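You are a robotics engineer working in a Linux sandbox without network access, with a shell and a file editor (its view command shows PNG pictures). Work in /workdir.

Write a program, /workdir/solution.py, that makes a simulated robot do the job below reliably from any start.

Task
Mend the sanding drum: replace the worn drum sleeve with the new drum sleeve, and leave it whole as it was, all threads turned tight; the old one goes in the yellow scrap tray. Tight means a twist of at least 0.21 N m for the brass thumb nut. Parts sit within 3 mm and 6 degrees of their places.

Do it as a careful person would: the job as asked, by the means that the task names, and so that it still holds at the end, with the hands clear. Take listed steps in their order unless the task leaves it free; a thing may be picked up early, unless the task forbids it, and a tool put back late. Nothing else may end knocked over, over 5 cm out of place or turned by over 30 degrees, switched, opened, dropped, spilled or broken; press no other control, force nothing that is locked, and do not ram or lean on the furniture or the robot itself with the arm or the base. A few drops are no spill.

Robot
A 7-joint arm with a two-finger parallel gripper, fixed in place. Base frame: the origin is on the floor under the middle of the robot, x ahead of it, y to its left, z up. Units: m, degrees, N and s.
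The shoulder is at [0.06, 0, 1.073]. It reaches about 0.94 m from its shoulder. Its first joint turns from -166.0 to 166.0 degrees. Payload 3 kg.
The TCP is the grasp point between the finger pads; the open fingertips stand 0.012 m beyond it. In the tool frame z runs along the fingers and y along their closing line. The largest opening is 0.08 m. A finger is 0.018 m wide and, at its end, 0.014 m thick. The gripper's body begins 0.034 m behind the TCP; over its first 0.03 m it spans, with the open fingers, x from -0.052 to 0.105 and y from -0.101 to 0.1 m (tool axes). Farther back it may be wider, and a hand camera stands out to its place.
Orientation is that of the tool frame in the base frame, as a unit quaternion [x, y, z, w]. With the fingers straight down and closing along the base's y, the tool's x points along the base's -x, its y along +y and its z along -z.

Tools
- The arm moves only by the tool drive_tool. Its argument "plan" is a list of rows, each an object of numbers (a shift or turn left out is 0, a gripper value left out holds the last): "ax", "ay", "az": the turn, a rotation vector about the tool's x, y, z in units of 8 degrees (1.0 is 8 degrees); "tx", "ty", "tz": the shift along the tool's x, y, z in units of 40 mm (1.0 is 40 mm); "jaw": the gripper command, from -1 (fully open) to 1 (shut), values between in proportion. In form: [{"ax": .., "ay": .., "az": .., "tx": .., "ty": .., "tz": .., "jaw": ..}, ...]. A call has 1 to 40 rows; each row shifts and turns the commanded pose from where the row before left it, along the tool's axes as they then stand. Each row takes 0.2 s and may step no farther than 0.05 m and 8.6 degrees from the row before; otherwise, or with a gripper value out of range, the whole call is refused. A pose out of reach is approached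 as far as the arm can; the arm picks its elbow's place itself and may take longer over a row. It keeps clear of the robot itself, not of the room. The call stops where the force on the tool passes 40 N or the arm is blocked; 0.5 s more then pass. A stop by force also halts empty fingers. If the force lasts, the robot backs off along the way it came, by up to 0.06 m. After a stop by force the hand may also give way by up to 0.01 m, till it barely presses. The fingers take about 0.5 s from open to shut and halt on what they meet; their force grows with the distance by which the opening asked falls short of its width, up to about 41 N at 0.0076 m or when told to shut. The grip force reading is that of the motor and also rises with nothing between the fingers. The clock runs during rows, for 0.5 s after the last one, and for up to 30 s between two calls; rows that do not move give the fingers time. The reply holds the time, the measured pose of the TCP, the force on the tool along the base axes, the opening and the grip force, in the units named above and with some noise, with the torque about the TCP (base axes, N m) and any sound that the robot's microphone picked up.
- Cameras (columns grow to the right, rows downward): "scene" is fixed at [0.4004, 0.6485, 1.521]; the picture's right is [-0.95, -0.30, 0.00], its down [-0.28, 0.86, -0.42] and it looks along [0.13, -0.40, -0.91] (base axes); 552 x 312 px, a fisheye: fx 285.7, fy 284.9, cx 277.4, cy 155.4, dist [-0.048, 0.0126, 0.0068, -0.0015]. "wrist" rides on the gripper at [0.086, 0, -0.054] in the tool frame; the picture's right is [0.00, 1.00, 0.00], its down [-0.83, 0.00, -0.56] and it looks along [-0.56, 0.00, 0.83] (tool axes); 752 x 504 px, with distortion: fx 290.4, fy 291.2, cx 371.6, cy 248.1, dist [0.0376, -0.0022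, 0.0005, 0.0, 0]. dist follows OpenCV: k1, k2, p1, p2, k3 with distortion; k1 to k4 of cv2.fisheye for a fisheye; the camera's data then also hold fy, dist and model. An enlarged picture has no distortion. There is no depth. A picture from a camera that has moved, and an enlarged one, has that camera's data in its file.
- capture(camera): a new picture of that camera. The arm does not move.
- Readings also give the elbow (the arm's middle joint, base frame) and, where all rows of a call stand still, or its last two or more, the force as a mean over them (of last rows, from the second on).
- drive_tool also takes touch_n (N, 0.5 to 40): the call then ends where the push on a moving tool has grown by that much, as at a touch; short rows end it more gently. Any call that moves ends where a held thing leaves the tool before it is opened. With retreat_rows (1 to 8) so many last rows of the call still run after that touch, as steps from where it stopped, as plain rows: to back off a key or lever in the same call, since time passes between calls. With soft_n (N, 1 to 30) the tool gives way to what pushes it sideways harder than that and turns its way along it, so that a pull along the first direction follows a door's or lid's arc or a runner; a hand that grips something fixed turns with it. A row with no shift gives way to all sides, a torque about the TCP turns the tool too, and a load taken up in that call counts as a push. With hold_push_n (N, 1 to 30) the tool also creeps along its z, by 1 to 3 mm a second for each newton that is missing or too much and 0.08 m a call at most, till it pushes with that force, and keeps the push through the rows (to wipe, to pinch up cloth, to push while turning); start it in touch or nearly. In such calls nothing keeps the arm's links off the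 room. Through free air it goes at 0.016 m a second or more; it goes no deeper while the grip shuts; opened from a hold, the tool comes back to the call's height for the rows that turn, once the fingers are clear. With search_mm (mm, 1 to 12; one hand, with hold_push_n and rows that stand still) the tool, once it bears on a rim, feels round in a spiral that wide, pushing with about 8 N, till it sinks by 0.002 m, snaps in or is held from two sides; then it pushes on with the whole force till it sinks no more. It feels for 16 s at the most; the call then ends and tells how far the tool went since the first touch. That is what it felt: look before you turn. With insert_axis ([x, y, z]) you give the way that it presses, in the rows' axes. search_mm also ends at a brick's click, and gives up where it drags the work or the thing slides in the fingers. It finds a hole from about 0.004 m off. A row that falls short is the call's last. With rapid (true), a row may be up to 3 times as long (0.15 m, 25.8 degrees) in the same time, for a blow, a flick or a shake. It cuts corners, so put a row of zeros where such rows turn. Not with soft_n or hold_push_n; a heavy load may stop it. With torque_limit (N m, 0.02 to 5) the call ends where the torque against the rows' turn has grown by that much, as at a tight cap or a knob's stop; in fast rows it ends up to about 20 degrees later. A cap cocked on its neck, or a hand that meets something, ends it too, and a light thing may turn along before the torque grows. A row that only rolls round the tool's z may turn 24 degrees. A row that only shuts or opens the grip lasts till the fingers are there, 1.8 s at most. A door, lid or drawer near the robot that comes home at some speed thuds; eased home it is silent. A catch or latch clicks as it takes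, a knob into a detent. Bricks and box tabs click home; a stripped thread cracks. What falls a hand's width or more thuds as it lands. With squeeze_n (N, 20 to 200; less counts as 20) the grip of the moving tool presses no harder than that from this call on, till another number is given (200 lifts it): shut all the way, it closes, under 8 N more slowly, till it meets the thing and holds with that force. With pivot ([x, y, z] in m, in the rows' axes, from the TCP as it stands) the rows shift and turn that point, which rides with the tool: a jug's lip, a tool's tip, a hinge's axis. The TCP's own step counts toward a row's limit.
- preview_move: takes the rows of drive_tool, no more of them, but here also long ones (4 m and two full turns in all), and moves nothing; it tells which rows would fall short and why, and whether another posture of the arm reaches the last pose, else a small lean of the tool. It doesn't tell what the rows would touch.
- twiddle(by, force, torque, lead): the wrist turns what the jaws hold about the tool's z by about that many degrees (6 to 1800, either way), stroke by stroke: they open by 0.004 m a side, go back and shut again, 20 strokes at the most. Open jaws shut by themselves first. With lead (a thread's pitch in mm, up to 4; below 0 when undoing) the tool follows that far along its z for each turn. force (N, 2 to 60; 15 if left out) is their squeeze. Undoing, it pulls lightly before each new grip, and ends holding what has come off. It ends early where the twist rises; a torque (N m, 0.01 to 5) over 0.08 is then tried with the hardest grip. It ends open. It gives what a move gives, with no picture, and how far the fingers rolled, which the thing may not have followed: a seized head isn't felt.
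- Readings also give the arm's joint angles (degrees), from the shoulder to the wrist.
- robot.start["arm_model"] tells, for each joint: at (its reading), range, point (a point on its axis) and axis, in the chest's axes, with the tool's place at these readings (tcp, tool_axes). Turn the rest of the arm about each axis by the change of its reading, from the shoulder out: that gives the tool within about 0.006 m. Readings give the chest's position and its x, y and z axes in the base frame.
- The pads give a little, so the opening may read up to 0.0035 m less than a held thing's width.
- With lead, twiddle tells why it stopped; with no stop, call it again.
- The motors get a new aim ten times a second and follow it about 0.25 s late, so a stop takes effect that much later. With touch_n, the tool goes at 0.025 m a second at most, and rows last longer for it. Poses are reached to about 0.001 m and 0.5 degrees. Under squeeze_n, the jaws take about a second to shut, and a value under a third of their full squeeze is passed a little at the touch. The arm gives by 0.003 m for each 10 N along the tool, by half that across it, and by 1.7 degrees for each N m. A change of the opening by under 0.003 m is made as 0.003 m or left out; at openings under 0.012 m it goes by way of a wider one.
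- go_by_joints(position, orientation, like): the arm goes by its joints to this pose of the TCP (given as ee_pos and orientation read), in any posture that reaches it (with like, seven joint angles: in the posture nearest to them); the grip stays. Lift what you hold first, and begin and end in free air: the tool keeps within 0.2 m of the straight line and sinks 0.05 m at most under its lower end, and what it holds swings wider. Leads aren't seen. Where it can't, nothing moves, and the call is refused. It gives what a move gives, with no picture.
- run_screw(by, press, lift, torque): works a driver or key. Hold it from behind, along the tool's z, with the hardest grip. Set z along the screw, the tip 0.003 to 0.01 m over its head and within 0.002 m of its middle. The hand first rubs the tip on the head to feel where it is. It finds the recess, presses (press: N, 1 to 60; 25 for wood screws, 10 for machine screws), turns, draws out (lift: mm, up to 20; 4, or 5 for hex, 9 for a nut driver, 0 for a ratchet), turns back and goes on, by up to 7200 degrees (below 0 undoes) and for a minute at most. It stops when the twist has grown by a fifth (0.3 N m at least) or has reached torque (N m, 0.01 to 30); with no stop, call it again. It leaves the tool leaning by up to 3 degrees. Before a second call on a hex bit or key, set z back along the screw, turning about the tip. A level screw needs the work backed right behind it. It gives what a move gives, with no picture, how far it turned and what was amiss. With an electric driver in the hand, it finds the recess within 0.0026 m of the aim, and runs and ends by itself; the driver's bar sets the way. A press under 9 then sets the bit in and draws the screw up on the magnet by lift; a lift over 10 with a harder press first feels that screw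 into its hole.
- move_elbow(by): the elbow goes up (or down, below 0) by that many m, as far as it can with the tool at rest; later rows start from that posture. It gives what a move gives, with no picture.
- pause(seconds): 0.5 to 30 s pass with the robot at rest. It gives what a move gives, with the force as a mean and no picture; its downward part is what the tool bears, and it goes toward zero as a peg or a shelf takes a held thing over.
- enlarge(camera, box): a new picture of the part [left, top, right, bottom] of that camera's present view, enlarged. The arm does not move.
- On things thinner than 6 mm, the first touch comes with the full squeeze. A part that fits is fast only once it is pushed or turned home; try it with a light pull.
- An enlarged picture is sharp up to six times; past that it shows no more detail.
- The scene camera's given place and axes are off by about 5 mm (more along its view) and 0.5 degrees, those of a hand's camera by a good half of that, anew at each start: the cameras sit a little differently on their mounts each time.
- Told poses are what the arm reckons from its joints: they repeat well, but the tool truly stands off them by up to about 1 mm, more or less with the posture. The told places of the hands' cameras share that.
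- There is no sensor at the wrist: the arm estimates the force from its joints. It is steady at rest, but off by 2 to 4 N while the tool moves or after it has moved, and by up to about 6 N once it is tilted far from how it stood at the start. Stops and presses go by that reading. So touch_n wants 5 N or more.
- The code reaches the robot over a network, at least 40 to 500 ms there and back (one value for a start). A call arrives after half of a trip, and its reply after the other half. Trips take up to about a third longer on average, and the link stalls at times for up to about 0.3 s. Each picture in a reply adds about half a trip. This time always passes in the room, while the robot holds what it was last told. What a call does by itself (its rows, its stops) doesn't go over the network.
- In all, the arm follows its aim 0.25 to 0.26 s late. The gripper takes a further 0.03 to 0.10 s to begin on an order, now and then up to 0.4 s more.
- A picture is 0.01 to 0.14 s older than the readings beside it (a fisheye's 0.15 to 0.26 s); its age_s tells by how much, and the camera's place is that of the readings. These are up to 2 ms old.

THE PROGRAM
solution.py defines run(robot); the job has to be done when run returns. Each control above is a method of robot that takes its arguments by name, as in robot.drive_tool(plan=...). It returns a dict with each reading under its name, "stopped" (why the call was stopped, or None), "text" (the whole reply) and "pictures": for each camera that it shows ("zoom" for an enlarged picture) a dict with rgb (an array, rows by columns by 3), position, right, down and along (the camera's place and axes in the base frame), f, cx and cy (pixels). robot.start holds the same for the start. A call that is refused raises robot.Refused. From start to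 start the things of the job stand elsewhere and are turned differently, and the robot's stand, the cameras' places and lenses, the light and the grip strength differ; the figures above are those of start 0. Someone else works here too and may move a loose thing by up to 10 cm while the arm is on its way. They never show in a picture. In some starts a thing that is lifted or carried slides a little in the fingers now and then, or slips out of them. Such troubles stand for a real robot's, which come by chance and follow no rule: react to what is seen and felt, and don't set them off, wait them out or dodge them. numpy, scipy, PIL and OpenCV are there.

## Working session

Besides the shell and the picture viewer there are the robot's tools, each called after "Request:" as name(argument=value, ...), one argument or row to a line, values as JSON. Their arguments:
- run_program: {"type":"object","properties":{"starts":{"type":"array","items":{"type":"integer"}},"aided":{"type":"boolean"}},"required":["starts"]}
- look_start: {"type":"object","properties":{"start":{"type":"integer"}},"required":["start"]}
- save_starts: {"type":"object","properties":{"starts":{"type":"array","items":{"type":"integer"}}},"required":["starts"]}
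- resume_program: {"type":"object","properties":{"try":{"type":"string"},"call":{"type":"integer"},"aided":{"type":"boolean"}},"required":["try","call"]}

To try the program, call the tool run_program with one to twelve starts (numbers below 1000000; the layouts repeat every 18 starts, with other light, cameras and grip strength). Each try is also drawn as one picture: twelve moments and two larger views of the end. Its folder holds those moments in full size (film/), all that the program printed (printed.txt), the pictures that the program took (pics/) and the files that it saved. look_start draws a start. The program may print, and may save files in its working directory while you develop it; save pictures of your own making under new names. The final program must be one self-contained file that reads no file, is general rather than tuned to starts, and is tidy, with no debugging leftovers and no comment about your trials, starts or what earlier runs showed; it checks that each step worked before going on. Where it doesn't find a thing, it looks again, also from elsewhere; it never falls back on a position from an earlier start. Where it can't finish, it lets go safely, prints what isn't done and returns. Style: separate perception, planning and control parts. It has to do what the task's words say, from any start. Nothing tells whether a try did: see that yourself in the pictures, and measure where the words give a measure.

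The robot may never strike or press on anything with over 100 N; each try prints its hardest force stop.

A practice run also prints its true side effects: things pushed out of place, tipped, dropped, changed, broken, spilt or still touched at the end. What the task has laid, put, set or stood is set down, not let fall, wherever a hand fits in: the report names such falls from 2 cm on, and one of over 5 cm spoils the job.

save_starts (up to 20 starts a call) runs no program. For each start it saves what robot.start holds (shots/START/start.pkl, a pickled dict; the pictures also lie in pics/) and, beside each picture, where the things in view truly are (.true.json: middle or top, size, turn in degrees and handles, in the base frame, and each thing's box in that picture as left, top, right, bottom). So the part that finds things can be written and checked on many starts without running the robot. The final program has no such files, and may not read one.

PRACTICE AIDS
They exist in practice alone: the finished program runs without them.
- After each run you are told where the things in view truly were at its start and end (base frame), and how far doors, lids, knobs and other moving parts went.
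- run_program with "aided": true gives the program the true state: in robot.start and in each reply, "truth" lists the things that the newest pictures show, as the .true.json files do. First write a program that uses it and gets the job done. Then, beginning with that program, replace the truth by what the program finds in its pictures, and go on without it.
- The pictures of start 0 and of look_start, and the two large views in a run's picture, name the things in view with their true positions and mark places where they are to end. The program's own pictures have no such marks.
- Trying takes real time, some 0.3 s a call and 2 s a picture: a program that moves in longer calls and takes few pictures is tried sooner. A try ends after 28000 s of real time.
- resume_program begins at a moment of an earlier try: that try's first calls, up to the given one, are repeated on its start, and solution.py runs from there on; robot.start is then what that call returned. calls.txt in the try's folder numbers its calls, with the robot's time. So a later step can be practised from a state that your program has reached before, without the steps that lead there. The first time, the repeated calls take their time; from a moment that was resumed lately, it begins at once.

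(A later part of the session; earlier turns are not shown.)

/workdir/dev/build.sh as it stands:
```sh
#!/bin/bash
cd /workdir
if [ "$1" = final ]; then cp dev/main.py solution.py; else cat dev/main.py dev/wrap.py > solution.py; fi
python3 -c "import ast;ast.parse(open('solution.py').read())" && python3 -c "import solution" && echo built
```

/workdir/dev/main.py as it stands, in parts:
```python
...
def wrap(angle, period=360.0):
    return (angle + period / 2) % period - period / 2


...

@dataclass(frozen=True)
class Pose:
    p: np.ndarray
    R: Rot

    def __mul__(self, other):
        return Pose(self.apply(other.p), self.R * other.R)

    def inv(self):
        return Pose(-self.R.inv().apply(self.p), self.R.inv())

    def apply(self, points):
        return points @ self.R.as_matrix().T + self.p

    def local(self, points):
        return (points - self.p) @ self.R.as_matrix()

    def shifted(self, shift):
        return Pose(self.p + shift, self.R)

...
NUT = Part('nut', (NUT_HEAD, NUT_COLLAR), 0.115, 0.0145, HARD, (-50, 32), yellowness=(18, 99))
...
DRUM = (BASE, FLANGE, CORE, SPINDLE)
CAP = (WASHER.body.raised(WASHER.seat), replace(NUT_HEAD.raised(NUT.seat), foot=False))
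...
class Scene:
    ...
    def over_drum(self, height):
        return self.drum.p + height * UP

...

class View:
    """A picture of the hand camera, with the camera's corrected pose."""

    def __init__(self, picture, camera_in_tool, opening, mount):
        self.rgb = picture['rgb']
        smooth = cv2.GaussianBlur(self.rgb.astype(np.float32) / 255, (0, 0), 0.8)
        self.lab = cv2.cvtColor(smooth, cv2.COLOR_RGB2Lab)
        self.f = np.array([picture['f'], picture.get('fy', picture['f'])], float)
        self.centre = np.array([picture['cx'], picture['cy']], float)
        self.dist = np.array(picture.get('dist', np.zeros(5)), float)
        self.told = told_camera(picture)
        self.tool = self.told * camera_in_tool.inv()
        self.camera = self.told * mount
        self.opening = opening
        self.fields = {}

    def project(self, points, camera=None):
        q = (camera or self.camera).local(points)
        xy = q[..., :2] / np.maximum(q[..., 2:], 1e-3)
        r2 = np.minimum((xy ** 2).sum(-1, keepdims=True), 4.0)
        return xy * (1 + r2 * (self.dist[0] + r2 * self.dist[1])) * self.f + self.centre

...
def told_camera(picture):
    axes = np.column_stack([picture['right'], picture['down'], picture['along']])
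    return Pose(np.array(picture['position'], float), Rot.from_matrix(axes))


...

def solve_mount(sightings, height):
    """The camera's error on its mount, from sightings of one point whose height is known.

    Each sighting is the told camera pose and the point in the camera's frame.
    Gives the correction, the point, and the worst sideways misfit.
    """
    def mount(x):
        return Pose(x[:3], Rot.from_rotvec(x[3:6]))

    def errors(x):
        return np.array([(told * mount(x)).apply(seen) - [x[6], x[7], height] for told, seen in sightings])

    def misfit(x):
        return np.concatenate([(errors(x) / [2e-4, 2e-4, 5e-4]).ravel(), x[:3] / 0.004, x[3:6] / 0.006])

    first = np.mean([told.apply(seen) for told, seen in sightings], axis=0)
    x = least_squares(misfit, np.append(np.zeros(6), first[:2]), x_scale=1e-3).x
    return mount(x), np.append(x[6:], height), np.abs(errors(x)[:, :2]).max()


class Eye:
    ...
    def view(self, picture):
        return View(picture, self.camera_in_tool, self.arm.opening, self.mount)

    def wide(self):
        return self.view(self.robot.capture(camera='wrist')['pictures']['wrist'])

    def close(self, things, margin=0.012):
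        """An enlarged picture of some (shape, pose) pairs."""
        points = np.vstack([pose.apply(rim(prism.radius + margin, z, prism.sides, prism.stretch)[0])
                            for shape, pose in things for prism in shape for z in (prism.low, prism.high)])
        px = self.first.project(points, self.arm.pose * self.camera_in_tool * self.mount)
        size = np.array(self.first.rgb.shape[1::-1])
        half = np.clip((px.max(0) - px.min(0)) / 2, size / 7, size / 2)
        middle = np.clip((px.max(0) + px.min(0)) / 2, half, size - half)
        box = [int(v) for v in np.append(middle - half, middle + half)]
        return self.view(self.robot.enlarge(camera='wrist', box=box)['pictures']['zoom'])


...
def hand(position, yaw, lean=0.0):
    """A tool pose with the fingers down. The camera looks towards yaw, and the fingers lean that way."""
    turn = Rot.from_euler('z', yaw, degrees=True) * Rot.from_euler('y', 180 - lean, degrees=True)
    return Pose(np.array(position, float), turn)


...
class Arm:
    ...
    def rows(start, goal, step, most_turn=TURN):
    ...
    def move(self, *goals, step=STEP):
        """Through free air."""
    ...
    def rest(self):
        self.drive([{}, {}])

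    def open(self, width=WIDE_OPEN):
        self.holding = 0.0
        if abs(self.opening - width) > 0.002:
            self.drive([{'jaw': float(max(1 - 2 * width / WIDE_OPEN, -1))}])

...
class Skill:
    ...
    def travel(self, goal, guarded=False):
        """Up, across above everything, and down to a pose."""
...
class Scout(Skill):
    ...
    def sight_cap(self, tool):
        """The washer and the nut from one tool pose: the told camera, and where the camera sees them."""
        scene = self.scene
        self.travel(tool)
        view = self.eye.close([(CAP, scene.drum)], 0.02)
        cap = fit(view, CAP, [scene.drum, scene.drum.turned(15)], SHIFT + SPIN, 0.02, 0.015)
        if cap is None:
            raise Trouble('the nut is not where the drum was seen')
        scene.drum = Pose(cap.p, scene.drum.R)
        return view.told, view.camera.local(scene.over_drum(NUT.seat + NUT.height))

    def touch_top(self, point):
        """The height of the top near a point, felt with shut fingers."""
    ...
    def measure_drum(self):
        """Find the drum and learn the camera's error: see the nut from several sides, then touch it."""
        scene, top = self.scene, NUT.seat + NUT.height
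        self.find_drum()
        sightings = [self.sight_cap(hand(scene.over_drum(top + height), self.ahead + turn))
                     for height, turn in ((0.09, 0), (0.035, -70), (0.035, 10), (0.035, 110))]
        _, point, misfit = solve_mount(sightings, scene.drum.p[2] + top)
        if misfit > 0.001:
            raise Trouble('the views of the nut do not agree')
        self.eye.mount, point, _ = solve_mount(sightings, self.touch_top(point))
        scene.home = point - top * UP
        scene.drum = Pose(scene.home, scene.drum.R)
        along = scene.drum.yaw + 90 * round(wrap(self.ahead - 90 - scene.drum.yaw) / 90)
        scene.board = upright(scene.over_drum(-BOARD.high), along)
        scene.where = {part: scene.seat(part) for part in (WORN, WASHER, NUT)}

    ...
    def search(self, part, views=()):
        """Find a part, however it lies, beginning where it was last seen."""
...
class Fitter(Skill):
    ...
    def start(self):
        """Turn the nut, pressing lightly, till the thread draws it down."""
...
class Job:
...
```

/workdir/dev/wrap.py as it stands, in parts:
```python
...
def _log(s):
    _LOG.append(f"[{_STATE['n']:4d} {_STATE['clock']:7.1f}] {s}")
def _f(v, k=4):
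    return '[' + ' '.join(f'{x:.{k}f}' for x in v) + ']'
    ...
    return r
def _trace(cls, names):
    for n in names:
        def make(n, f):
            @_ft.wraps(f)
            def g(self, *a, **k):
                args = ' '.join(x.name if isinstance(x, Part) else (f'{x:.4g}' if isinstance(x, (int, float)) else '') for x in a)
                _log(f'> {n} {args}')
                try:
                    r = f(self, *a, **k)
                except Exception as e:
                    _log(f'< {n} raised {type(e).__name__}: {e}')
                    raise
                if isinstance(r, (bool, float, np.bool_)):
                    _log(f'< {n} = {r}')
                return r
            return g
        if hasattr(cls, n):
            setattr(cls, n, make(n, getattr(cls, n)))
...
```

```bash
cd /workdir; cat > dev/drift.py <<'EOF'
import sys, re
for d in sys.argv[1:]:
    out = []; home = None; step = ''
    for l in open(d + '/log.txt'):
        m = re.search(r'> (undo|start|tighten|ease_home|lower_on|pick \w+)', l)
        if m: out.append('\n ' + m.group(1) + ':')
        m = re.search(r'fit (NUT|DRUM|CAP) \[(\S+) (\S+) (\S+)\].*err_mm \[(\S+) (\S+) (\S+)\]', l)
        if m:
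            x, y, z, ex, ey, ez = map(float, m.groups()[1:])
            tx, ty = x * 1000 - ex, y * 1000 - ey
            if home is None: home = (tx, ty)
            if abs(tx - home[0]) < 30 and abs(ty - home[1]) < 30 and m.group(1) != 'CAP':
                out.append(f'{m.group(1)[0]}({tx-home[0]:.0f},{ty-home[1]:.0f}|{ex:.1f},{ey:.1f})')
    print(d, ' '.join(out))
EOF
python3 dev/drift.py runs/020_start8 runs/020_start1 runs/020_start15 runs/020_start0 | cut -c1-420
```

```text
runs/020_start8 
 undo: N(0,0|-0.6,-0.7) N(0,0|-0.6,-0.9) N(-0,0|-0.8,-1.0) N(0,0|-1.0,-1.2) N(-1,-1|-0.5,-0.6) N(-1,-1|-0.7,-1.0) N(-2,-1|-0.5,-1.0) N(-2,-2|-0.8,-0.8) N(-2,-2|-1.2,-1.2) N(-3,-3|-0.5,-0.3) N(-3,-3|-0.7,-0.4) N(-3,-3|-0.8,-0.9) N(-3,-3|-0.9,-0.7) N(-3,-4|-0.8,-0.4) N(-4,-3|-0.3,-1.2) 
 pick washer: 
 pick worn: 
 pick new: 
 lower_on: D(-4,-4|-0.7,-1.1) D(-4,-4|0.6,-1.5) 
 pick washer: 
 lower_on: D(-4,-4|1.0,-1.2) D(-4,-4|0.1,-0.9) 
 pick nut: 
 lower_on: N(-3,-5|-1.5,-1.1) D(-4,-4|-0.5,-1.4) N(-3,-5|-1.6,-1.2) N(-4,-4|-0.7,-1.3) 
 start: N(-4,-4|-0.3,-1.3) N(-4,-5|-0.4,-0.6) N(-5,-5|0.1,-1.2) 
 tighten: N(-5,-5|-0.3,-1.3) N(-5,-5|-0.7,-1.7) N(-6,-6|-0.3,-1.0) N(-6,-6|-0.5,-1.1) N(-7,-7|-0.1,-0.6) N(-7,-7|-0.5,-1.3) N(-7,-7|-0.7,-1.5) N(-8,-8|0.1,-0.7) N(-8,-8|-0.6,-1.2) N(-9,-9|-0.5,-0.8) 
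 ease_home: D(-9,-9|-1.2,-1.3) D(-9,-9|-1.3,-0.3) D(-9,-9|-1.2,-0.5) D(-9,-9|-1.2,-0.2) D(-9,-9|-0.5,-0.5) D(-9,-9|-0.5,-0.5) D(-9,-9|-0.9,-0.7) D(-9,-9|-0.1,-0.8) D(-9,-9|0.2,-1.2) D(-9,-9|0.2,-1.2) D(-9,-9|0.1,-1.2) D(-9,-9|0.1,-1.3) D(-9,-9|-0.6,-0.7) N(-9,-9|-0.7,-1.1) 
 ease_home: D(-9,-9|-1.4,-1.6) D(-9,-9|-1.2,-0.4) D(-9,-9|-1.3,-0.3) D(-10,-9|-0.1,-0.7) D(-10,-9|0.4,-0.6) D(-10,-9|0.5,-0.7) D(-10,-9|-0.0,-0.7) D(-10,-9|0.7,-1.2) D(-10,-9|-0.3,-1.1) D(-10,-9|-0.3,-1.3) D(-10,-9|1.0,-1.3) N(-10,-9|0.1,-1.3)
runs/020_start1 
 undo: N(0,0|0.1,-0.6) N(0,0|0.2,-0.4) N(0,0|0.0,-1.0) N(0,0|0.2,-1.5) N(0,-1|0.0,-0.7) N(0,-1|-0.1,-1.5) N(0,-2|-0.0,-0.5) N(0,-2|0.3,-0.6) N(0,-2|0.0,-0.6) N(0,-2|0.3,-0.7) N(0,-2|0.2,-0.8) N(0,-2|0.2,-0.9) N(0,-2|0.2,-0.9) N(0,-2|0.1,-1.2) N(0,-3|-0.0,-0.7) 
 pick washer: 
 pick worn: 
 pick new: 
 lower_on: D(0,-3|0.5,-1.4) D(0,-3|0.8,-0.7) 
 pick washer: 
 lower_on: D(0,-3|1.3,-0.3) D(0,-3|1.2,-0.6) 
 pick nut: 
 lower_on: N(1,-3|-0.1,-1.3) D(0,-3|1.1,-0.3) N(1,-3|-0.5,-1.0) N(0,-3|0.1,-1.3) 
 start: N(0,-3|1.0,-0.9) N(0,-3|0.8,-1.0) N(0,-3|0.7,-1.1) N(0,-3|0.7,-1.2) 
 tighten: N(1,-3|-0.1,-1.3) N(0,-4|0.9,-0.6) N(0,-4|0.8,-0.9) N(0,-4|0.8,-0.8) N(1,-4|-0.2,-1.0) N(1,-4|-0.3,-0.8) N(1,-4|-0.1,-1.0) N(1,-4|0.3,-1.4) N(1,-5|-0.2,-0.5) N(1,-5|-0.2,-0.9) 
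 ease_home: D(1,-5|-1.1,-0.2) D(1,-5|-1.5,-0.5) D(1,-5|-1.3,-0.2) D(1,-5|-1.1,-0.4) D(1,-5|-1.2,-0.5) D(1,-5|-0.6,-0.1) D(1,-5|0.3,-0.6) N(1,-5|-0.4,-1.4)
runs/020_start15 
 undo: N(0,0|0.3,1.1) N(0,0|0.4,0.9) N(0,0|0.6,1.3) N(0,0|0.5,1.6) N(0,0|0.7,1.6) N(0,1|0.4,0.8) N(0,1|0.7,0.9) N(0,1|0.7,0.8) N(0,1|0.8,1.2) N(0,2|0.7,0.4) N(0,2|0.8,0.8) N(0,2|1.0,0.9) N(0,2|0.7,1.6) N(0,2|1.0,1.6) N(1,3|0.1,0.9) N(1,3|0.2,1.2) 
 pick washer: 
 pick worn: 
 pick new: 
 lower_on: D(0,3|0.5,0.4) D(0,3|1.3,1.6) 
 pick washer: 
 lower_on: D(0,3|1.2,1.9) D(0,3|1.3,1.2) 
 pick nut: 
 lower_on: N(0,3|0.2,1.1) D(0,3|1.1,1.4) N(3,3|0.2,0.9) N(2,4|0.4,1.1) N(0,3|0.2,0.8) 
 start: N(0,3|0.6,0.7) N(0,3|0.8,1.0) N(0,3|0.8,1.3) N(0,3|0.8,1.3) 
 tighten: N(0,3|0.7,1.4) N(0,4|0.9,0.6) N(1,4|0.1,0.9) N(1,4|-0.1,1.1) N(1,4|0.1,1.4) N(1,5|0.0,0.5) N(1,5|-0.0,0.9) N(1,5|0.2,1.2) N(1,5|-0.0,1.5) 
 ease_home: D(1,6|0.4,1.4) D(1,6|-0.5,1.5) D(1,6|-0.5,1.6) D(1,6|-0.6,1.9) D(1,6|-0.1,2.0) D(1,6|-0.2,1.7) D(1,6|0.4,2.1) D(1,6|-0.2,1.4) D(1,6|0.6,1.6) D(1,6|0.8,1.6) D(1,6|0.7,1.8) D(1,6|-0.1,0.7) N(1,6|0.2,1.2) 
 ease_home: D(1,6|0.5,2.0) D(1,6|-0.3,2.3) D(1,6|-0.5,2.1) D(1,7|0.1,0.7) N(1,7|0.1,1.0)
runs/020_start0 
 undo: N(0,0|-0.1,-1.0) N(0,0|-0.1,-1.0) N(0,0|-0.3,-1.3) N(0,0|-0.4,-1.7) N(0,-1|-0.3,-1.1) N(-1,-1|0.6,-1.3) N(-1,-1|0.4,-1.3) N(-1,-1|0.5,-1.6) N(-1,-2|0.4,-0.7) N(-1,-2|0.3,-1.0) N(-1,-2|0.2,-1.1) N(-1,-2|0.5,-1.3) N(-1,-2|0.3,-1.6) N(-1,-3|0.3,-1.0) N(-1,-3|0.3,-1.2) 
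 pick washer: 
 pick worn: 
 pick new: 
 lower_on: D(-1,-3|0.1,-1.5) D(-1,-3|0.9,-0.6) 
 pick washer: 
 lower_on: D(-1,-3|0.9,-0.6) D(-1,-3|0.6,-0.7) 
 pick nut: 
 lower_on: N(0,-3|0.3,-1.8) D(-1,-3|1.3,-0.3) N(0,-3|-0.2,-0.9) N(0,-3|0.0,-1.3) N(-1,-3|0.1,-1.8) 
 start: N(-1,-3|0.9,-1.0) N(-1,-3|0.7,-1.1) N(-1,-3|0.6,-1.1) N(-1,-4|0.8,-0.6) 
 tighten: N(-1,-4|0.8,-0.7) N(-1,-4|0.7,-0.7) N(-1,-4|0.7,-0.5) N(-1,-4|0.7,-0.8) N(-1,-4|0.6,-1.0) N(-1,-4|0.7,-1.1) N(-1,-4|0.5,-1.1) N(-1,-5|0.6,-0.4) N(-1,-5|0.7,-0.4) N(-1,-5|0.8,-0.6) 
 ease_home: D(-1,-6|-0.2,-1.1) D(-1,-5|-0.8,-0.9) D(-1,-5|-1.0,-1.1) D(-1,-5|-0.9,-0.9) D(-1,-5|-0.3,-0.5) D(-1,-5|-0.1,-0.5) D(-1,-5|0.4,-0.1) D(-1,-5|-0.5,-0.4) D(-1,-5|-0.0,-0.3) D(-1,-5|0.2,-0.7) D(-1,-4|0.3,-1.7) D(-1,-4|1.2,-0.8) N(-1,-4|0.2,-1.3) 
 ease_home: D(-1,-5|0.1,-0.9) D(-1,-5|-0.6,0.0) D(-1,-5|-0.7,0.1) D(-1,-5|-0.5,0.1) D(-1,-5|-0.1,0.4) D(-1,-5|-0.2,0.5) D(-1,-5|0.5,0.7) D(-1,-5|-0.1,-0.1) D(-1,-5|-0.2,-0.6) N(-1,-5|0.1,-0.9)
```

```bash
cd /workdir && cat > dev/drift2.py <<'EOF'
import sys, re, numpy as np
def drive(l):
    m = re.search(r'-> \[(\S+) (\S+) (\S+)\] yaw (\S+) lean (\S+) F\[(\S+) (\S+) (\S+)\]', l)
    return np.array(list(map(float, m.groups()))) if m else None
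for d in sys.argv[1:]:
    print(d)
    L = open(d + '/log.txt').read().split('\n')
    prev = None; est = None; rows = []
    for i, l in enumerate(L):
        m = re.search(r'fit NUT \[(\S+) (\S+) (\S+)\]', l)
        if m: est = np.array(list(map(float, m.groups())))
        v = drive(l)
        if v is None: continue
        if 'jaw=1.00' in l and est is not None and abs(v[2] - est[2] - 0.017) < 0.002:
            nxt = [drive(x) for x in L[i+1:i+8] if drive(x) is not None][:2]
            y = np.array([-np.sin(np.radians(v[3])), np.cos(np.radians(v[3]))])
            if y[1] < 0: y = -y
            rows.append((v[3], (est[:2]) @ y * 1000, (prev[:2] - est[:2]) @ y * 1000, (v[:2] - est[:2]) @ y * 1000, (v[5:7] - prev[5:7]) @ y, (nxt[0][:2] - est[:2]) @ y * 1000, nxt[0][5:7] @ y))
        prev = v
    for a, b in zip(rows, rows[1:]):
        print('yaw %6.0f  hand-est before %5.2f gripped %5.2f dF %5.1f | after stroke %5.2f F %5.1f | est moved %5.2f' % (a[0], *a[2:], b[1] - a[1]))
EOF
python3 dev/drift2.py runs/020_start8 runs/020_start15 runs/020_start2
```

```text
runs/020_start8
yaw    -48  hand-est before  0.34 gripped  0.62 dF   2.1 | after stroke  0.62 F   2.6 | est moved -0.22
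yaw    -48  hand-est before  0.16 gripped  0.83 dF   0.7 | after stroke  0.91 F   2.6 | est moved -1.56
yaw    -48  hand-est before  0.36 gripped  0.93 dF   2.3 | after stroke  0.88 F   1.6 | est moved -0.64
yaw    -48  hand-est before -0.28 gripped  0.86 dF   2.7 | after stroke  0.97 F   1.3 | est moved  0.22
yaw    -48  hand-est before -0.48 gripped  0.50 dF   2.0 | after stroke  0.52 F   0.0 | est moved  1.31
yaw    -48  hand-est before  0.37 gripped  0.76 dF   2.8 | after stroke  0.64 F   0.3 | est moved -2.03
yaw    -48  hand-est before -0.48 gripped  0.64 dF   4.4 | after stroke  0.76 F   0.5 | est moved -0.56
yaw    -48  hand-est before -0.01 gripped  0.91 dF   3.4 | after stroke  0.71 F  -0.5 | est moved -0.29
yaw    -48  hand-est before -0.62 gripped  0.97 dF   2.4 | after stroke  0.86 F   1.3 | est moved -0.22
yaw    -48  hand-est before -0.05 gripped  0.64 dF   2.5 | after stroke  0.71 F   2.6 | est moved -0.41
yaw    -48  hand-est before  0.47 gripped  1.03 dF   2.4 | after stroke  0.99 F   1.8 | est moved  1.33
yaw    -48  hand-est before -0.09 gripped  1.13 dF   0.4 | after stroke  0.71 F  -0.3 | est moved -1.02
yaw    -48  hand-est before  0.28 gripped  0.70 dF   2.1 | after stroke  0.89 F   1.8 | est moved -0.24
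yaw    -48  hand-est before -0.16 gripped  0.55 dF   2.4 | after stroke  0.42 F   0.1 | est moved -0.10
yaw   -228  hand-est before -0.33 gripped  0.72 dF   3.7 | after stroke  0.72 F   3.2 | est moved  0.36
yaw   -228  hand-est before -0.35 gripped  0.14 dF   1.7 | after stroke  0.14 F   4.0 | est moved  0.49
yaw   -229  hand-est before -0.11 gripped  0.74 dF   3.7 | after stroke  0.74 F  -0.2 | est moved -0.37
yaw   -229  hand-est before  0.29 gripped  0.79 dF   3.7 | after stroke  0.20 F   1.0 | est moved -3.10
yaw   -228  hand-est before  0.07 gripped  0.70 dF   2.1 | after stroke  0.69 F   1.2 | est moved  1.89
yaw   -229  hand-est before  0.49 gripped  1.06 dF   3.6 | after stroke  0.92 F  -0.3 | est moved -1.48
yaw   -228  hand-est before -0.18 gripped  0.32 dF  -0.5 | after stroke  0.40 F  -3.3 | est moved -1.41
yaw   -228  hand-est before  0.14 gripped  0.71 dF   1.6 | after stroke  0.64 F  -1.2 | est moved -0.76
yaw   -228  hand-est before  0.42 gripped  0.92 dF   3.8 | after stroke  0.71 F  -1.0 | est moved  0.35
yaw   -228  hand-est before  0.34 gripped  0.91 dF   2.4 | after stroke  0.72 F  -1.6 | est moved  0.98
yaw   -229  hand-est before -0.23 gripped  0.13 dF  -0.3 | after stroke  0.28 F  -5.0 | est moved -1.49
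yaw   -229  hand-est before -0.02 gripped  0.11 dF  -0.5 | after stroke  0.07 F  -3.9 | est moved -1.70
yaw   -228  hand-est before  0.14 gripped  0.56 dF   1.7 | after stroke  0.56 F   1.7 | est moved  2.17
runs/020_start15
yaw      3  hand-est before -0.18 gripped -0.88 dF  -0.1 | after stroke -0.88 F  -1.7 | est moved  1.25
yaw      3  hand-est before -0.71 gripped -0.99 dF  -2.2 | after stroke -0.99 F  -0.5 | est moved -1.42
yaw      3  hand-est before -0.28 gripped -1.08 dF  -3.0 | after stroke -1.09 F  -0.4 | est moved  0.85
yaw      3  hand-est before -0.59 gripped -0.99 dF  -0.7 | after stroke -1.07 F   0.6 | est moved  0.21
yaw      3  hand-est before -0.39 gripped -1.29 dF  -2.6 | after stroke -1.11 F  -0.9 | est moved  1.80
yaw      2  hand-est before -0.29 gripped -1.09 dF  -2.9 | after stroke -1.20 F   0.0 | est moved -3.54
yaw      3  hand-est before -0.78 gripped -1.10 dF  -0.4 | after stroke -0.79 F  -0.6 | est moved  2.98
yaw      3  hand-est before  0.43 gripped -0.69 dF  -2.8 | after stroke -0.78 F   0.6 | est moved  2.77
yaw      2  hand-est before  0.17 gripped -0.82 dF  -2.0 | after stroke -0.97 F  -1.0 | est moved -0.46
yaw      2  hand-est before -0.30 gripped -1.11 dF  -3.3 | after stroke -1.17 F  -4.4 | est moved -0.76
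yaw      2  hand-est before  0.43 gripped -0.48 dF  -2.4 | after stroke -0.48 F  -4.8 | est moved  2.42
yaw      2  hand-est before -0.30 gripped -1.10 dF  -2.6 | after stroke -1.28 F  -4.7 | est moved -0.01
yaw      2  hand-est before -0.81 gripped -1.10 dF  -5.1 | after stroke -0.79 F   0.3 | est moved -1.42
yaw      2  hand-est before  0.50 gripped -0.42 dF  -3.9 | after stroke -0.46 F  -3.6 | est moved -1.42
yaw      3  hand-est before -0.09 gripped -0.49 dF   0.2 | after stroke -0.29 F  -4.1 | est moved -3.06
yaw   -177  hand-est before -0.50 gripped -0.90 dF  -1.8 | after stroke -0.90 F  -5.1 | est moved  2.02
yaw   -177  hand-est before -0.28 gripped -0.90 dF  -2.7 | after stroke -0.90 F  -2.0 | est moved -0.56
yaw   -177  hand-est before  0.01 gripped -1.00 dF  -3.6 | after stroke -1.00 F  -1.6 | est moved  2.59
yaw   -177  hand-est before -0.30 gripped -1.00 dF  -1.4 | after stroke  0.09 F   1.0 | est moved  0.10
yaw   -177  hand-est before -0.02 gripped -0.71 dF  -3.2 | after stroke -0.68 F  -3.1 | est moved  1.05
yaw   -178  hand-est before -0.08 gripped -0.80 dF  -3.3 | after stroke -0.78 F  -0.9 | est moved -1.43
yaw   -177  hand-est before -0.41 gripped -0.88 dF  -3.1 | after stroke -1.18 F   2.3 | est moved  0.21
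yaw   -177  hand-est before  0.30 gripped -0.70 dF  -2.8 | after stroke -0.70 F   0.9 | est moved -1.44
yaw   -177  hand-est before -0.13 gripped -0.81 dF  -1.8 | after stroke -1.06 F  -1.8 | est moved  0.97
yaw   -177  hand-est before  0.08 gripped -0.70 dF  -4.7 | after stroke -0.89 F  -2.4 | est moved  0.40
yaw   -177  hand-est before -0.08 gripped -0.69 dF  -3.7 | after stroke -0.81 F  -1.5 | est moved  1.15
yaw   -177  hand-est before -0.48 gripped -0.85 dF  -1.0 | after stroke -0.91 F   2.1 | est moved  1.17
yaw   -177  hand-est before  0.40 gripped -0.62 dF  -3.2 | after stroke -0.63 F  -5.0 | est moved -1.03
runs/020_start2
yaw      7  hand-est before -0.60 gripped -0.36 dF  -2.2 | after stroke -0.36 F  -1.2 | est moved  0.30
yaw      7  hand-est before  0.26 gripped -0.27 dF   0.1 | after stroke -0.50 F   0.4 | est moved  0.11
yaw      7  hand-est before  0.42 gripped -0.21 dF  -3.5 | after stroke -0.38 F  -3.6 | est moved -2.46
yaw      8  hand-est before  0.16 gripped -0.28 dF  -0.4 | after stroke -0.24 F  -0.8 | est moved  1.02
yaw      8  hand-est before  0.26 gripped -0.22 dF   0.7 | after stroke -0.49 F   2.0 | est moved -1.64
yaw      8  hand-est before  0.57 gripped -0.03 dF   0.4 | after stroke -0.61 F   0.9 | est moved  1.86
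yaw      8  hand-est before -0.05 gripped -0.46 dF   0.0 | after stroke -0.29 F   1.0 | est moved  0.20
yaw      8  hand-est before -0.10 gripped -0.46 dF  -0.8 | after stroke -0.46 F   3.6 | est moved -2.58
yaw      8  hand-est before -0.46 gripped -0.31 dF   3.3 | after stroke -0.47 F   2.3 | est moved  2.46
yaw      8  hand-est before  0.48 gripped -0.24 dF   0.5 | after stroke -0.31 F  -1.7 | est moved -2.37
yaw      8  hand-est before  0.21 gripped -0.35 dF  -1.2 | after stroke -0.53 F  -1.4 | est moved  2.62
yaw      8  hand-est before  0.09 gripped -0.25 dF  -2.5 | after stroke -0.39 F  -1.6 | est moved -0.78
yaw      8  hand-est before -0.14 gripped -0.60 dF  -0.2 | after stroke -0.38 F  -0.5 | est moved  0.88
yaw      8  hand-est before -0.08 gripped -0.08 dF   0.2 | after stroke -0.42 F  -1.9 | est moved  0.20
yaw      8  hand-est before -0.41 gripped -0.28 dF   0.2 | after stroke -0.60 F  -3.9 | est moved -636.34
yaw     68  hand-est before  0.26 gripped  0.67 dF  -0.7 | after stroke  0.48 F  -1.0 | est moved 635.61
yaw   -172  hand-est before -0.14 gripped  0.40 dF  -0.7 | after stroke  0.40 F  -0.9 | est moved -3.20
yaw   -172  hand-est before -0.07 gripped  0.04 dF  -0.1 | after stroke  0.04 F   0.3 | est moved  4.94
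yaw   -173  hand-est before -0.06 gripped -0.16 dF   0.3 | after stroke  0.12 F   0.7 | est moved -0.11
yaw   -173  hand-est before  0.23 gripped  0.23 dF  -0.3 | after stroke -0.00 F   4.5 | est moved -1.65
yaw   -172  hand-est before  0.65 gripped  0.21 dF  -1.5 | after stroke  0.40 F   0.6 | est moved -0.71
yaw   -172  hand-est before  0.38 gripped  0.09 dF  -0.4 | after stroke  0.11 F   0.7 | est moved  0.81
yaw   -172  hand-est before  0.24 gripped  0.20 dF   0.1 | after stroke  0.09 F   4.3 | est moved  0.25
yaw   -172  hand-est before -0.24 gripped -0.04 dF   0.0 | after stroke -0.23 F   5.7 | est moved  1.20
yaw   -173  hand-est before  0.19 gripped  0.30 dF   0.1 | after stroke  0.21 F   5.1 | est moved -1.31
yaw   -172  hand-est before  0.48 gripped -0.05 dF  -2.0 | after stroke  0.00 F   1.5 | est moved -2.70
yaw   -172  hand-est before -0.07 gripped  0.23 dF   1.4 | after stroke  0.21 F   5.8 | est moved  1.69
yaw   -172  hand-est before -0.58 gripped -0.20 dF   2.7 | after stroke  0.18 F   6.0 | est moved  0.74
yaw   -172  hand-est before  0.06 gripped -0.08 dF   0.3 | after stroke -0.08 F  -0.7 | est moved -1.16
```

```bash
cd /workdir && cat > dev/t_off.py <<'EOF'
import sys, re, pickle, numpy as np
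from scipy.spatial.transform import Rotation as Rot
for d in sys.argv[1:]:
    fits = pickle.load(open(d + '/fits.pkl', 'rb'))
    pose = {}; last = None
    for l in open(d + '/log.txt'):
        m = re.search(r'-> \[(\S+) (\S+) (\S+)\] yaw (\S+) lean (\S+).* w (\S+)', l)
        if m: last = np.array(list(map(float, m.groups())))
        m = re.search(r'pic#(\d+)', l)
        if m: pose[int(m.group(1))] = last
    print(d)
    seen = set()
    for f in fits:
        p = pose.get(f['pic'])
        if p is None or f['pic'] in seen: continue
        key = (round(p[3] / 30), round(p[0] * 10), round(p[1] * 10), round(p[2] * 20))
        if key in seen: continue
        seen.add(key); seen.add(f['pic'])
        print('  yaw %6.0f at %s  view.tool - ee %s' % (p[3], p[:3], np.round((f['tool'][0] - p[:3]) * 1000, 1)))
EOF
python3 dev/t_off.py runs/020_start8 runs/020_start15 | head -60
```

```text
runs/020_start8
  yaw      7 at [0.5467 0.0577 1.0305]  view.tool - ee [-0.2  0.1 -0.4]
  yaw      7 at [0.6259 0.0686 0.9722]  view.tool - ee [-0.4  0.  -0. ]
  yaw    -63 at [0.626  0.0687 0.9184]  view.tool - ee [ 0.4 -1.  -0.3]
  yaw     17 at [0.6251 0.0677 0.9187]  view.tool - ee [-0.3  0.  -0.1]
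  yaw   -243 at [0.6263 0.0688 0.9181]  view.tool - ee [-1.9 -1.1  0.2]
  yaw      7 at [0.4565 0.0482 1.0576]  view.tool - ee [-0.1 -0.1 -0.4]
  yaw   -255 at [ 0.5871 -0.0354  0.9361]  view.tool - ee [-1.   0.1 -0.4]
  yaw     10 at [0.4439 0.0697 0.7831]  view.tool - ee [-0.1  0.1 -0.1]
  yaw      7 at [0.6203 0.065  0.9208]  view.tool - ee [-0.1  0.2 -0.1]
  yaw    -11 at [ 0.4439 -0.0807  0.7782]  view.tool - ee [ 0.1 -0.3 -0. ]
  yaw     27 at [0.6509 0.2992 0.9837]  view.tool - ee [-0.6 -0.2 -0.1]
  yaw     27 at [0.6249 0.2848 0.8565]  view.tool - ee [-0.5 -0.2 -0.2]
  yaw     26 at [ 0.5858 -0.0347  0.8652]  view.tool - ee [-0.7  0.2  0.3]
  yaw      7 at [0.6222 0.0659 0.9837]  view.tool - ee [-0.3 -0.2 -0.1]
  yaw      7 at [0.6207 0.066  0.8578]  view.tool - ee [ 0.1 -0.1 -0.1]
  yaw   -260 at [0.6157 0.0604 0.8905]  view.tool - ee [-1.7 -0.8 -0.4]
  yaw     84 at [0.6155 0.0604 0.8904]  view.tool - ee [-1.5 -0.3 -0.1]
  yaw     67 at [0.6154 0.0605 0.8904]  view.tool - ee [-1.2 -0.4 -0.2]
  yaw    -25 at [0.6151 0.0608 0.8899]  view.tool - ee [ 0.6 -0.1 -0.1]
  yaw     27 at [0.5533 0.2486 0.9977]  view.tool - ee [-0.9  0.1 -0.1]
runs/020_start15
  yaw     57 at [0.4247 0.5636 1.0336]  view.tool - ee [1.4 0.  0.1]
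  yaw     57 at [0.4689 0.6352 0.9755]  view.tool - ee [ 0.9 -0.   0.4]
  yaw    -13 at [0.4677 0.6363 0.9213]  view.tool - ee [-0.6 -0.2 -0.1]
  yaw     67 at [0.4672 0.6313 0.9212]  view.tool - ee [1.  0.3 0.2]
  yaw   -192 at [0.4671 0.6373 0.9209]  view.tool - ee [0.6 2.1 0.2]
  yaw     58 at [0.3729 0.4902 1.0576]  view.tool - ee [ 0.9  0.5 -0.6]
  yaw   -183 at [0.5532 0.563  0.9358]  view.tool - ee [ 1.5  1.1 -0.2]
  yaw     61 at [0.3352 0.5081 0.7831]  view.tool - ee [ 0.9 -0.1 -0. ]
  yaw     75 at [0.2303 0.6122 0.7798]  view.tool - ee [1.4 0.4 0. ]
  yaw     72 at [0.3083 0.7828 0.9842]  view.tool - ee [1.3 0.6 0. ]
  yaw     72 at [0.3107 0.7829 0.8567]  view.tool - ee [ 1.6  0.4 -0.8]
  yaw   -266 at [0.5497 0.5622 0.8662]  view.tool - ee [1.5 0.6 0.3]
  yaw     58 at [0.4646 0.6358 0.9422]  view.tool - ee [ 1.1 -0.1 -0.2]
  yaw     58 at [0.4641 0.6368 0.8582]  view.tool - ee [1.2 0.1 0.1]
  yaw   -209 at [0.4645 0.6387 0.8903]  view.tool - ee [1.  2.1 0. ]
  yaw   -225 at [0.4644 0.6386 0.8902]  view.tool - ee [ 1.3  2.1 -0. ]
  yaw   -257 at [0.4642 0.6385 0.8901]  view.tool - ee [ 1.5  1.  -0.1]
  yaw     87 at [0.4641 0.6385 0.89  ]  view.tool - ee [1.4 0.8 0.1]
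  yaw     39 at [0.4638 0.6386 0.8897]  view.tool - ee [ 0.6  0.1 -0.1]
  yaw     72 at [0.2867 0.7085 0.9979]  view.tool - ee [1.3 0.5 0. ]
```

```bash
cd /workdir && cat > dev/x3.py <<'EOF'


def run(robot):
    job = Job(robot)
    arm = job.arm
    r0 = robot.start
    print(sorted(r0.keys()))
    def rel(r, pic, reading):
        ee = Pose(np.array(reading['ee_pos'], float), Rot.from_quat(reading['orientation']))
        c = ee.inv() * told_camera(pic)
        return c
    c0 = rel(r0, r0['pictures']['wrist'], r0)
    print('start', c0.p, r0['ee_pos'], r0['orientation'])
    for p, yaw, lean in [((0.45, 0.1, 1.05), 0, 0), ((0.45, 0.1, 1.05), 90, 0), ((0.45, 0.1, 1.05), 170, 0), ((0.45, 0.1, 1.05), 90, 0), ((0.45, 0.1, 1.05), -80, 0), ((0.4, 0.5, 1.05), 0, 0), ((0.4, 0.5, 1.05), 0, 30), ((0.4, 0.5, 1.05), 90, -30)]:
        arm.move(hand(p, yaw, lean))
        for kind in (0, 1):
            r = robot.enlarge(camera='wrist', box=[200, 100, 500, 300]) if kind == 0 else robot.capture(camera='wrist')
            pic = r['pictures']['zoom' if kind == 0 else 'wrist']
            if yaw == 0 and lean == 0 and p[1] < .2: print(sorted(r.keys()), r['text'][:400])
            for name, reading in (('drive', arm.reading), ('own', r)):
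                if 'ee_pos' in reading:
                    c = rel(r, pic, reading)
                    print(yaw, lean, kind, name, np.round((c.p - c0.p) * 1000, 2), np.round((c0.R.inv() * c.R).as_rotvec(degrees=True), 2))
EOF
cat dev/main.py dev/x3.py dev/wrap.py > solution.py
```

```text
(no output)
```

Request:
run_program(
  starts=[8],
  aided=true,
)

```text
start 8: the program ran to its end; ended at 26 s after 24 calls; force stops 0; side effects: none; picture: runs/021_start8/film.png
truly, at the start (base frame, m): new drum sleeve middle [0.586, -0.033, 0.794], turned -88.0 degrees; clamp washer middle [0.625, 0.07, 0.867], turned -90.0 degrees; brass thumb nut middle [0.625, 0.07, 0.88], turned -90.0 degrees; worn drum sleeve middle [0.625, 0.07, 0.825], turned -90.0 degrees; yellow scrap tray top [0.625, 0.285, 0.761], turned -90.0 degrees; yellow scrap tray middle [0.625, 0.285, 0.774], turned -90.0 degrees; sanding drum middle [0.625, 0.07, 0.821], turned -90.0 degrees; sanding drum kit board middle [0.625, 0.07, 0.748], turned -90.0 degrees
truly, at the end (base frame, m): new drum sleeve middle [0.586, -0.033, 0.794], turned -88.0 degrees; clamp washer middle [0.625, 0.07, 0.867], turned -90.0 degrees; brass thumb nut middle [0.625, 0.07, 0.88], turned -90.0 degrees; worn drum sleeve middle [0.625, 0.07, 0.825], turned -90.0 degrees; yellow scrap tray top [0.625, 0.285, 0.761], turned -90.0 degrees; blue buffing cloth middle [0.651, 0.605, 0.758], its own corners [[0.542, 0.576, 0.741], [0.65, 0.602, 0.741], [0.771, 0.672, 0.741], [0.674, 0.541, 0.741]], 26% lying open; yellow scrap tray middle [0.625, 0.285, 0.774], turned -90.0 degrees
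['arm_model', 'chest axes', 'chest position', 'clock', 'ee_pos', 'elbow', 'ft_torque', 'grip_force', 'gripper_width', 'joint angles', 'orientation', 'pictures', 'stopped', 'text', 'truth', 'wrist_force']
start [ 0.0868 -0.001  -0.0546] [0.4599, 0.2694, 1.0503] [0.0, 1.0, 0.0, 0.0]
['2.53 times; it has an f, cx and cy of its own', 'pictures', 'stopped', 'text', 'truth'] 2.53 times; it has an f, cx and cy of its own
0 0 0 drive [0.1  0.32 0.2 ] [-0.03 -0.11 -0.06]
['pictures', 'stopped', 'taken', 'text', 'truth'] taken
0 0 1 drive [0.   0.42 0.3 ] [-0.   -0.17 -0.11]
90 0 0 drive [0.45 1.79 0.35] [ 0.06 -0.06  0.04]
90 0 1 drive [0.55 1.89 0.45] [ 0.06 -0.11  0.12]
170 0 0 drive [-0.85  2.5   0.52] [-0.03 -0.    0.15]
170 0 1 drive [-0.81  2.7   0.52] [-0.04 -0.05  0.22]
90 0 0 drive [1.   1.23 0.2 ] [0.04 0.13 0.  ]
90 0 1 drive [0.9  1.13 0.1 ] [ 0.05  0.17 -0.06]
-80 0 0 drive [-1.38  0.16  0.31] [ 0.03 -0.01  0.02]
-80 0 1 drive [-1.25 -0.02  0.31] [ 0.03  0.04 -0.05]
0 0 0 drive [ 0.51 -0.21  0.48] [ 0.07 -0.    0.09]
0 0 1 drive [ 0.41 -0.71  0.18] [0.04 0.04 0.24]
0 30 0 drive [-0.28 -0.25 -0.12] [0.01 0.1  0.04]
0 30 1 drive [-0.41 -0.25 -0.16] [0.06 0.1  0.02]
90 -30 0 drive [0.81 1.51 0.45] [ 0.07 -0.05  0.06]
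90 -30 1 drive [0.81 1.51 0.45] [ 0.07 -0.07  0.09]
calls 24 pics 16 clock 25.2
```

```bash
cd /workdir && python3 - <<'EOF'
s = open('dev/main.py').read()
def rep(a, b, n=1):
    global s
    assert s.count(a) == n, (a, s.count(a))
    s = s.replace(a, b)
rep("def __init__(self, picture, camera_in_tool, opening, mount):", "def __init__(self, picture, rig, opening):")
rep('''        self.told = told_camera(picture)
        self.tool = self.told * camera_in_tool.inv()
        self.camera = self.told * mount
''', '''        self.told = told_camera(picture)
        self.tool = rig.tool(self.told)
        self.camera = rig.camera(self.tool)
''')
rep('''class View:
    """A picture of the hand camera''', '''@dataclass(frozen=True)
class Rig:
    """How the told pose of the hand camera relates to the tool and to the camera itself."""
    told_in_tool: Pose
    camera_in_tool: Pose
    offset: np.ndarray     # of the told pose, in the base frame

    def tool(self, told):
        return told.shifted(-self.offset) * self.told_in_tool.inv()

    def camera(self, tool):
        return tool * self.camera_in_tool


class View:
    """A picture of the hand camera''')
a = s.index("def solve_mount(sightings, height):")
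b = s.index("    def wide(self):")
s = s[:a] + '''def solve_rig(rig, sightings, height):
    """The camera's errors, from sightings of one point whose height is known.

    Each sighting is the tool's pose, the told pose of the camera, and the point in the camera's frame.
    Gives the corrected rig, the point, and the worst sideways misfit.
    """
    def candidate(x):
        told_in_tool = rig.told_in_tool.shifted(x[:3])
        return Rig(told_in_tool, told_in_tool * Pose(x[3:6], Rot.from_rotvec(x[6:9])), np.append(x[9:11], 0))

    def errors(x):
        new, point = candidate(x), np.append(x[11:], height)
        return np.array([[new.camera(new.tool(told)).apply(seen) - point, new.tool(told).p - tool.p]
                         for tool, told, seen in sightings])

    def misfit(x):
        return np.concatenate([(errors(x) / [2e-4, 2e-4, 5e-4]).ravel(), x[3:6] / 0.004, x[6:9] / 0.006])

    first = np.mean([told.apply(seen) for _, told, seen in sightings], axis=0)
    x = least_squares(misfit, np.append(np.zeros(11), first[:2]), x_scale=1e-3).x
    return candidate(x), np.append(x[11:], height), np.abs(errors(x)[..., :2]).max()


class Eye:
    """Takes pictures with the hand camera."""

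    def __init__(self, robot, arm):
        self.robot, self.arm = robot, arm
        picture = robot.start['pictures']['wrist']
        told_in_tool = arm.pose.inv() * told_camera(picture)
        self.rig = Rig(told_in_tool, told_in_tool, np.zeros(3))
        self.first = self.view(picture)

    def view(self, picture):
        return View(picture, self.rig, self.arm.opening)

''' + s[b:]
rep("self.first.project(points, self.arm.pose * self.camera_in_tool * self.mount)", "self.first.project(points, self.rig.camera(self.arm.pose))")
rep('''        """The washer and the nut from one tool pose: the told camera, and where the camera sees them."""
        scene = self.scene
        self.travel(tool)
''', '''        """A sighting of the top of the nut from one tool pose."""
        scene = self.scene
        self.travel(tool)
        self.arm.rest()
''')
rep("return view.told, view.camera.local(scene.over_drum(NUT.seat + NUT.height))", "return self.arm.pose, view.told, view.camera.local(scene.over_drum(NUT.seat + NUT.height))")
rep("_, point, misfit = solve_mount(sightings, scene.drum.p[2] + top)", "_, point, misfit = solve_rig(self.eye.rig, sightings, scene.drum.p[2] + top)")
rep("self.eye.mount, point, _ = solve_mount(sightings, self.touch_top(point))", "self.eye.rig, point, _ = solve_rig(self.eye.rig, sightings, self.touch_top(point))")
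open('dev/main.py', 'w').write(s)
w = open('dev/wrap.py').read()
w = w.replace("def _trace(cls, names):", '''_solve0 = solve_rig
def solve_rig(rig, sightings, height):
    r = _solve0(rig, sightings, height)
    m = r[0].told_in_tool.inv() * r[0].camera_in_tool
    _log(f"    rig told {_f(r[0].told_in_tool.p)} offset {_f(r[0].offset)} mount {_f(m.p)} {_f(m.R.as_rotvec(degrees=True), 2)} point {_f(r[1])} misfit {r[2]:.5f}")
    return r
def _trace(cls, names):''')
open('dev/wrap.py', 'w').write(w)
EOF
grep -n "View(\|camera_in_tool\|mount" dev/off.py dev/main.py | head -30; dev/build.sh
```

```text
dev/off.py:15:        v=M.View(j, Pose(np.zeros(3),Rot.identity()), rec['opening'], Pose(np.zeros(3),Rot.identity()))
dev/main.py:294:    camera_in_tool: Pose
dev/main.py:301:        return tool * self.camera_in_tool
dev/main.py:713:        return View(picture, self.rig, self.arm.opening)
built
```

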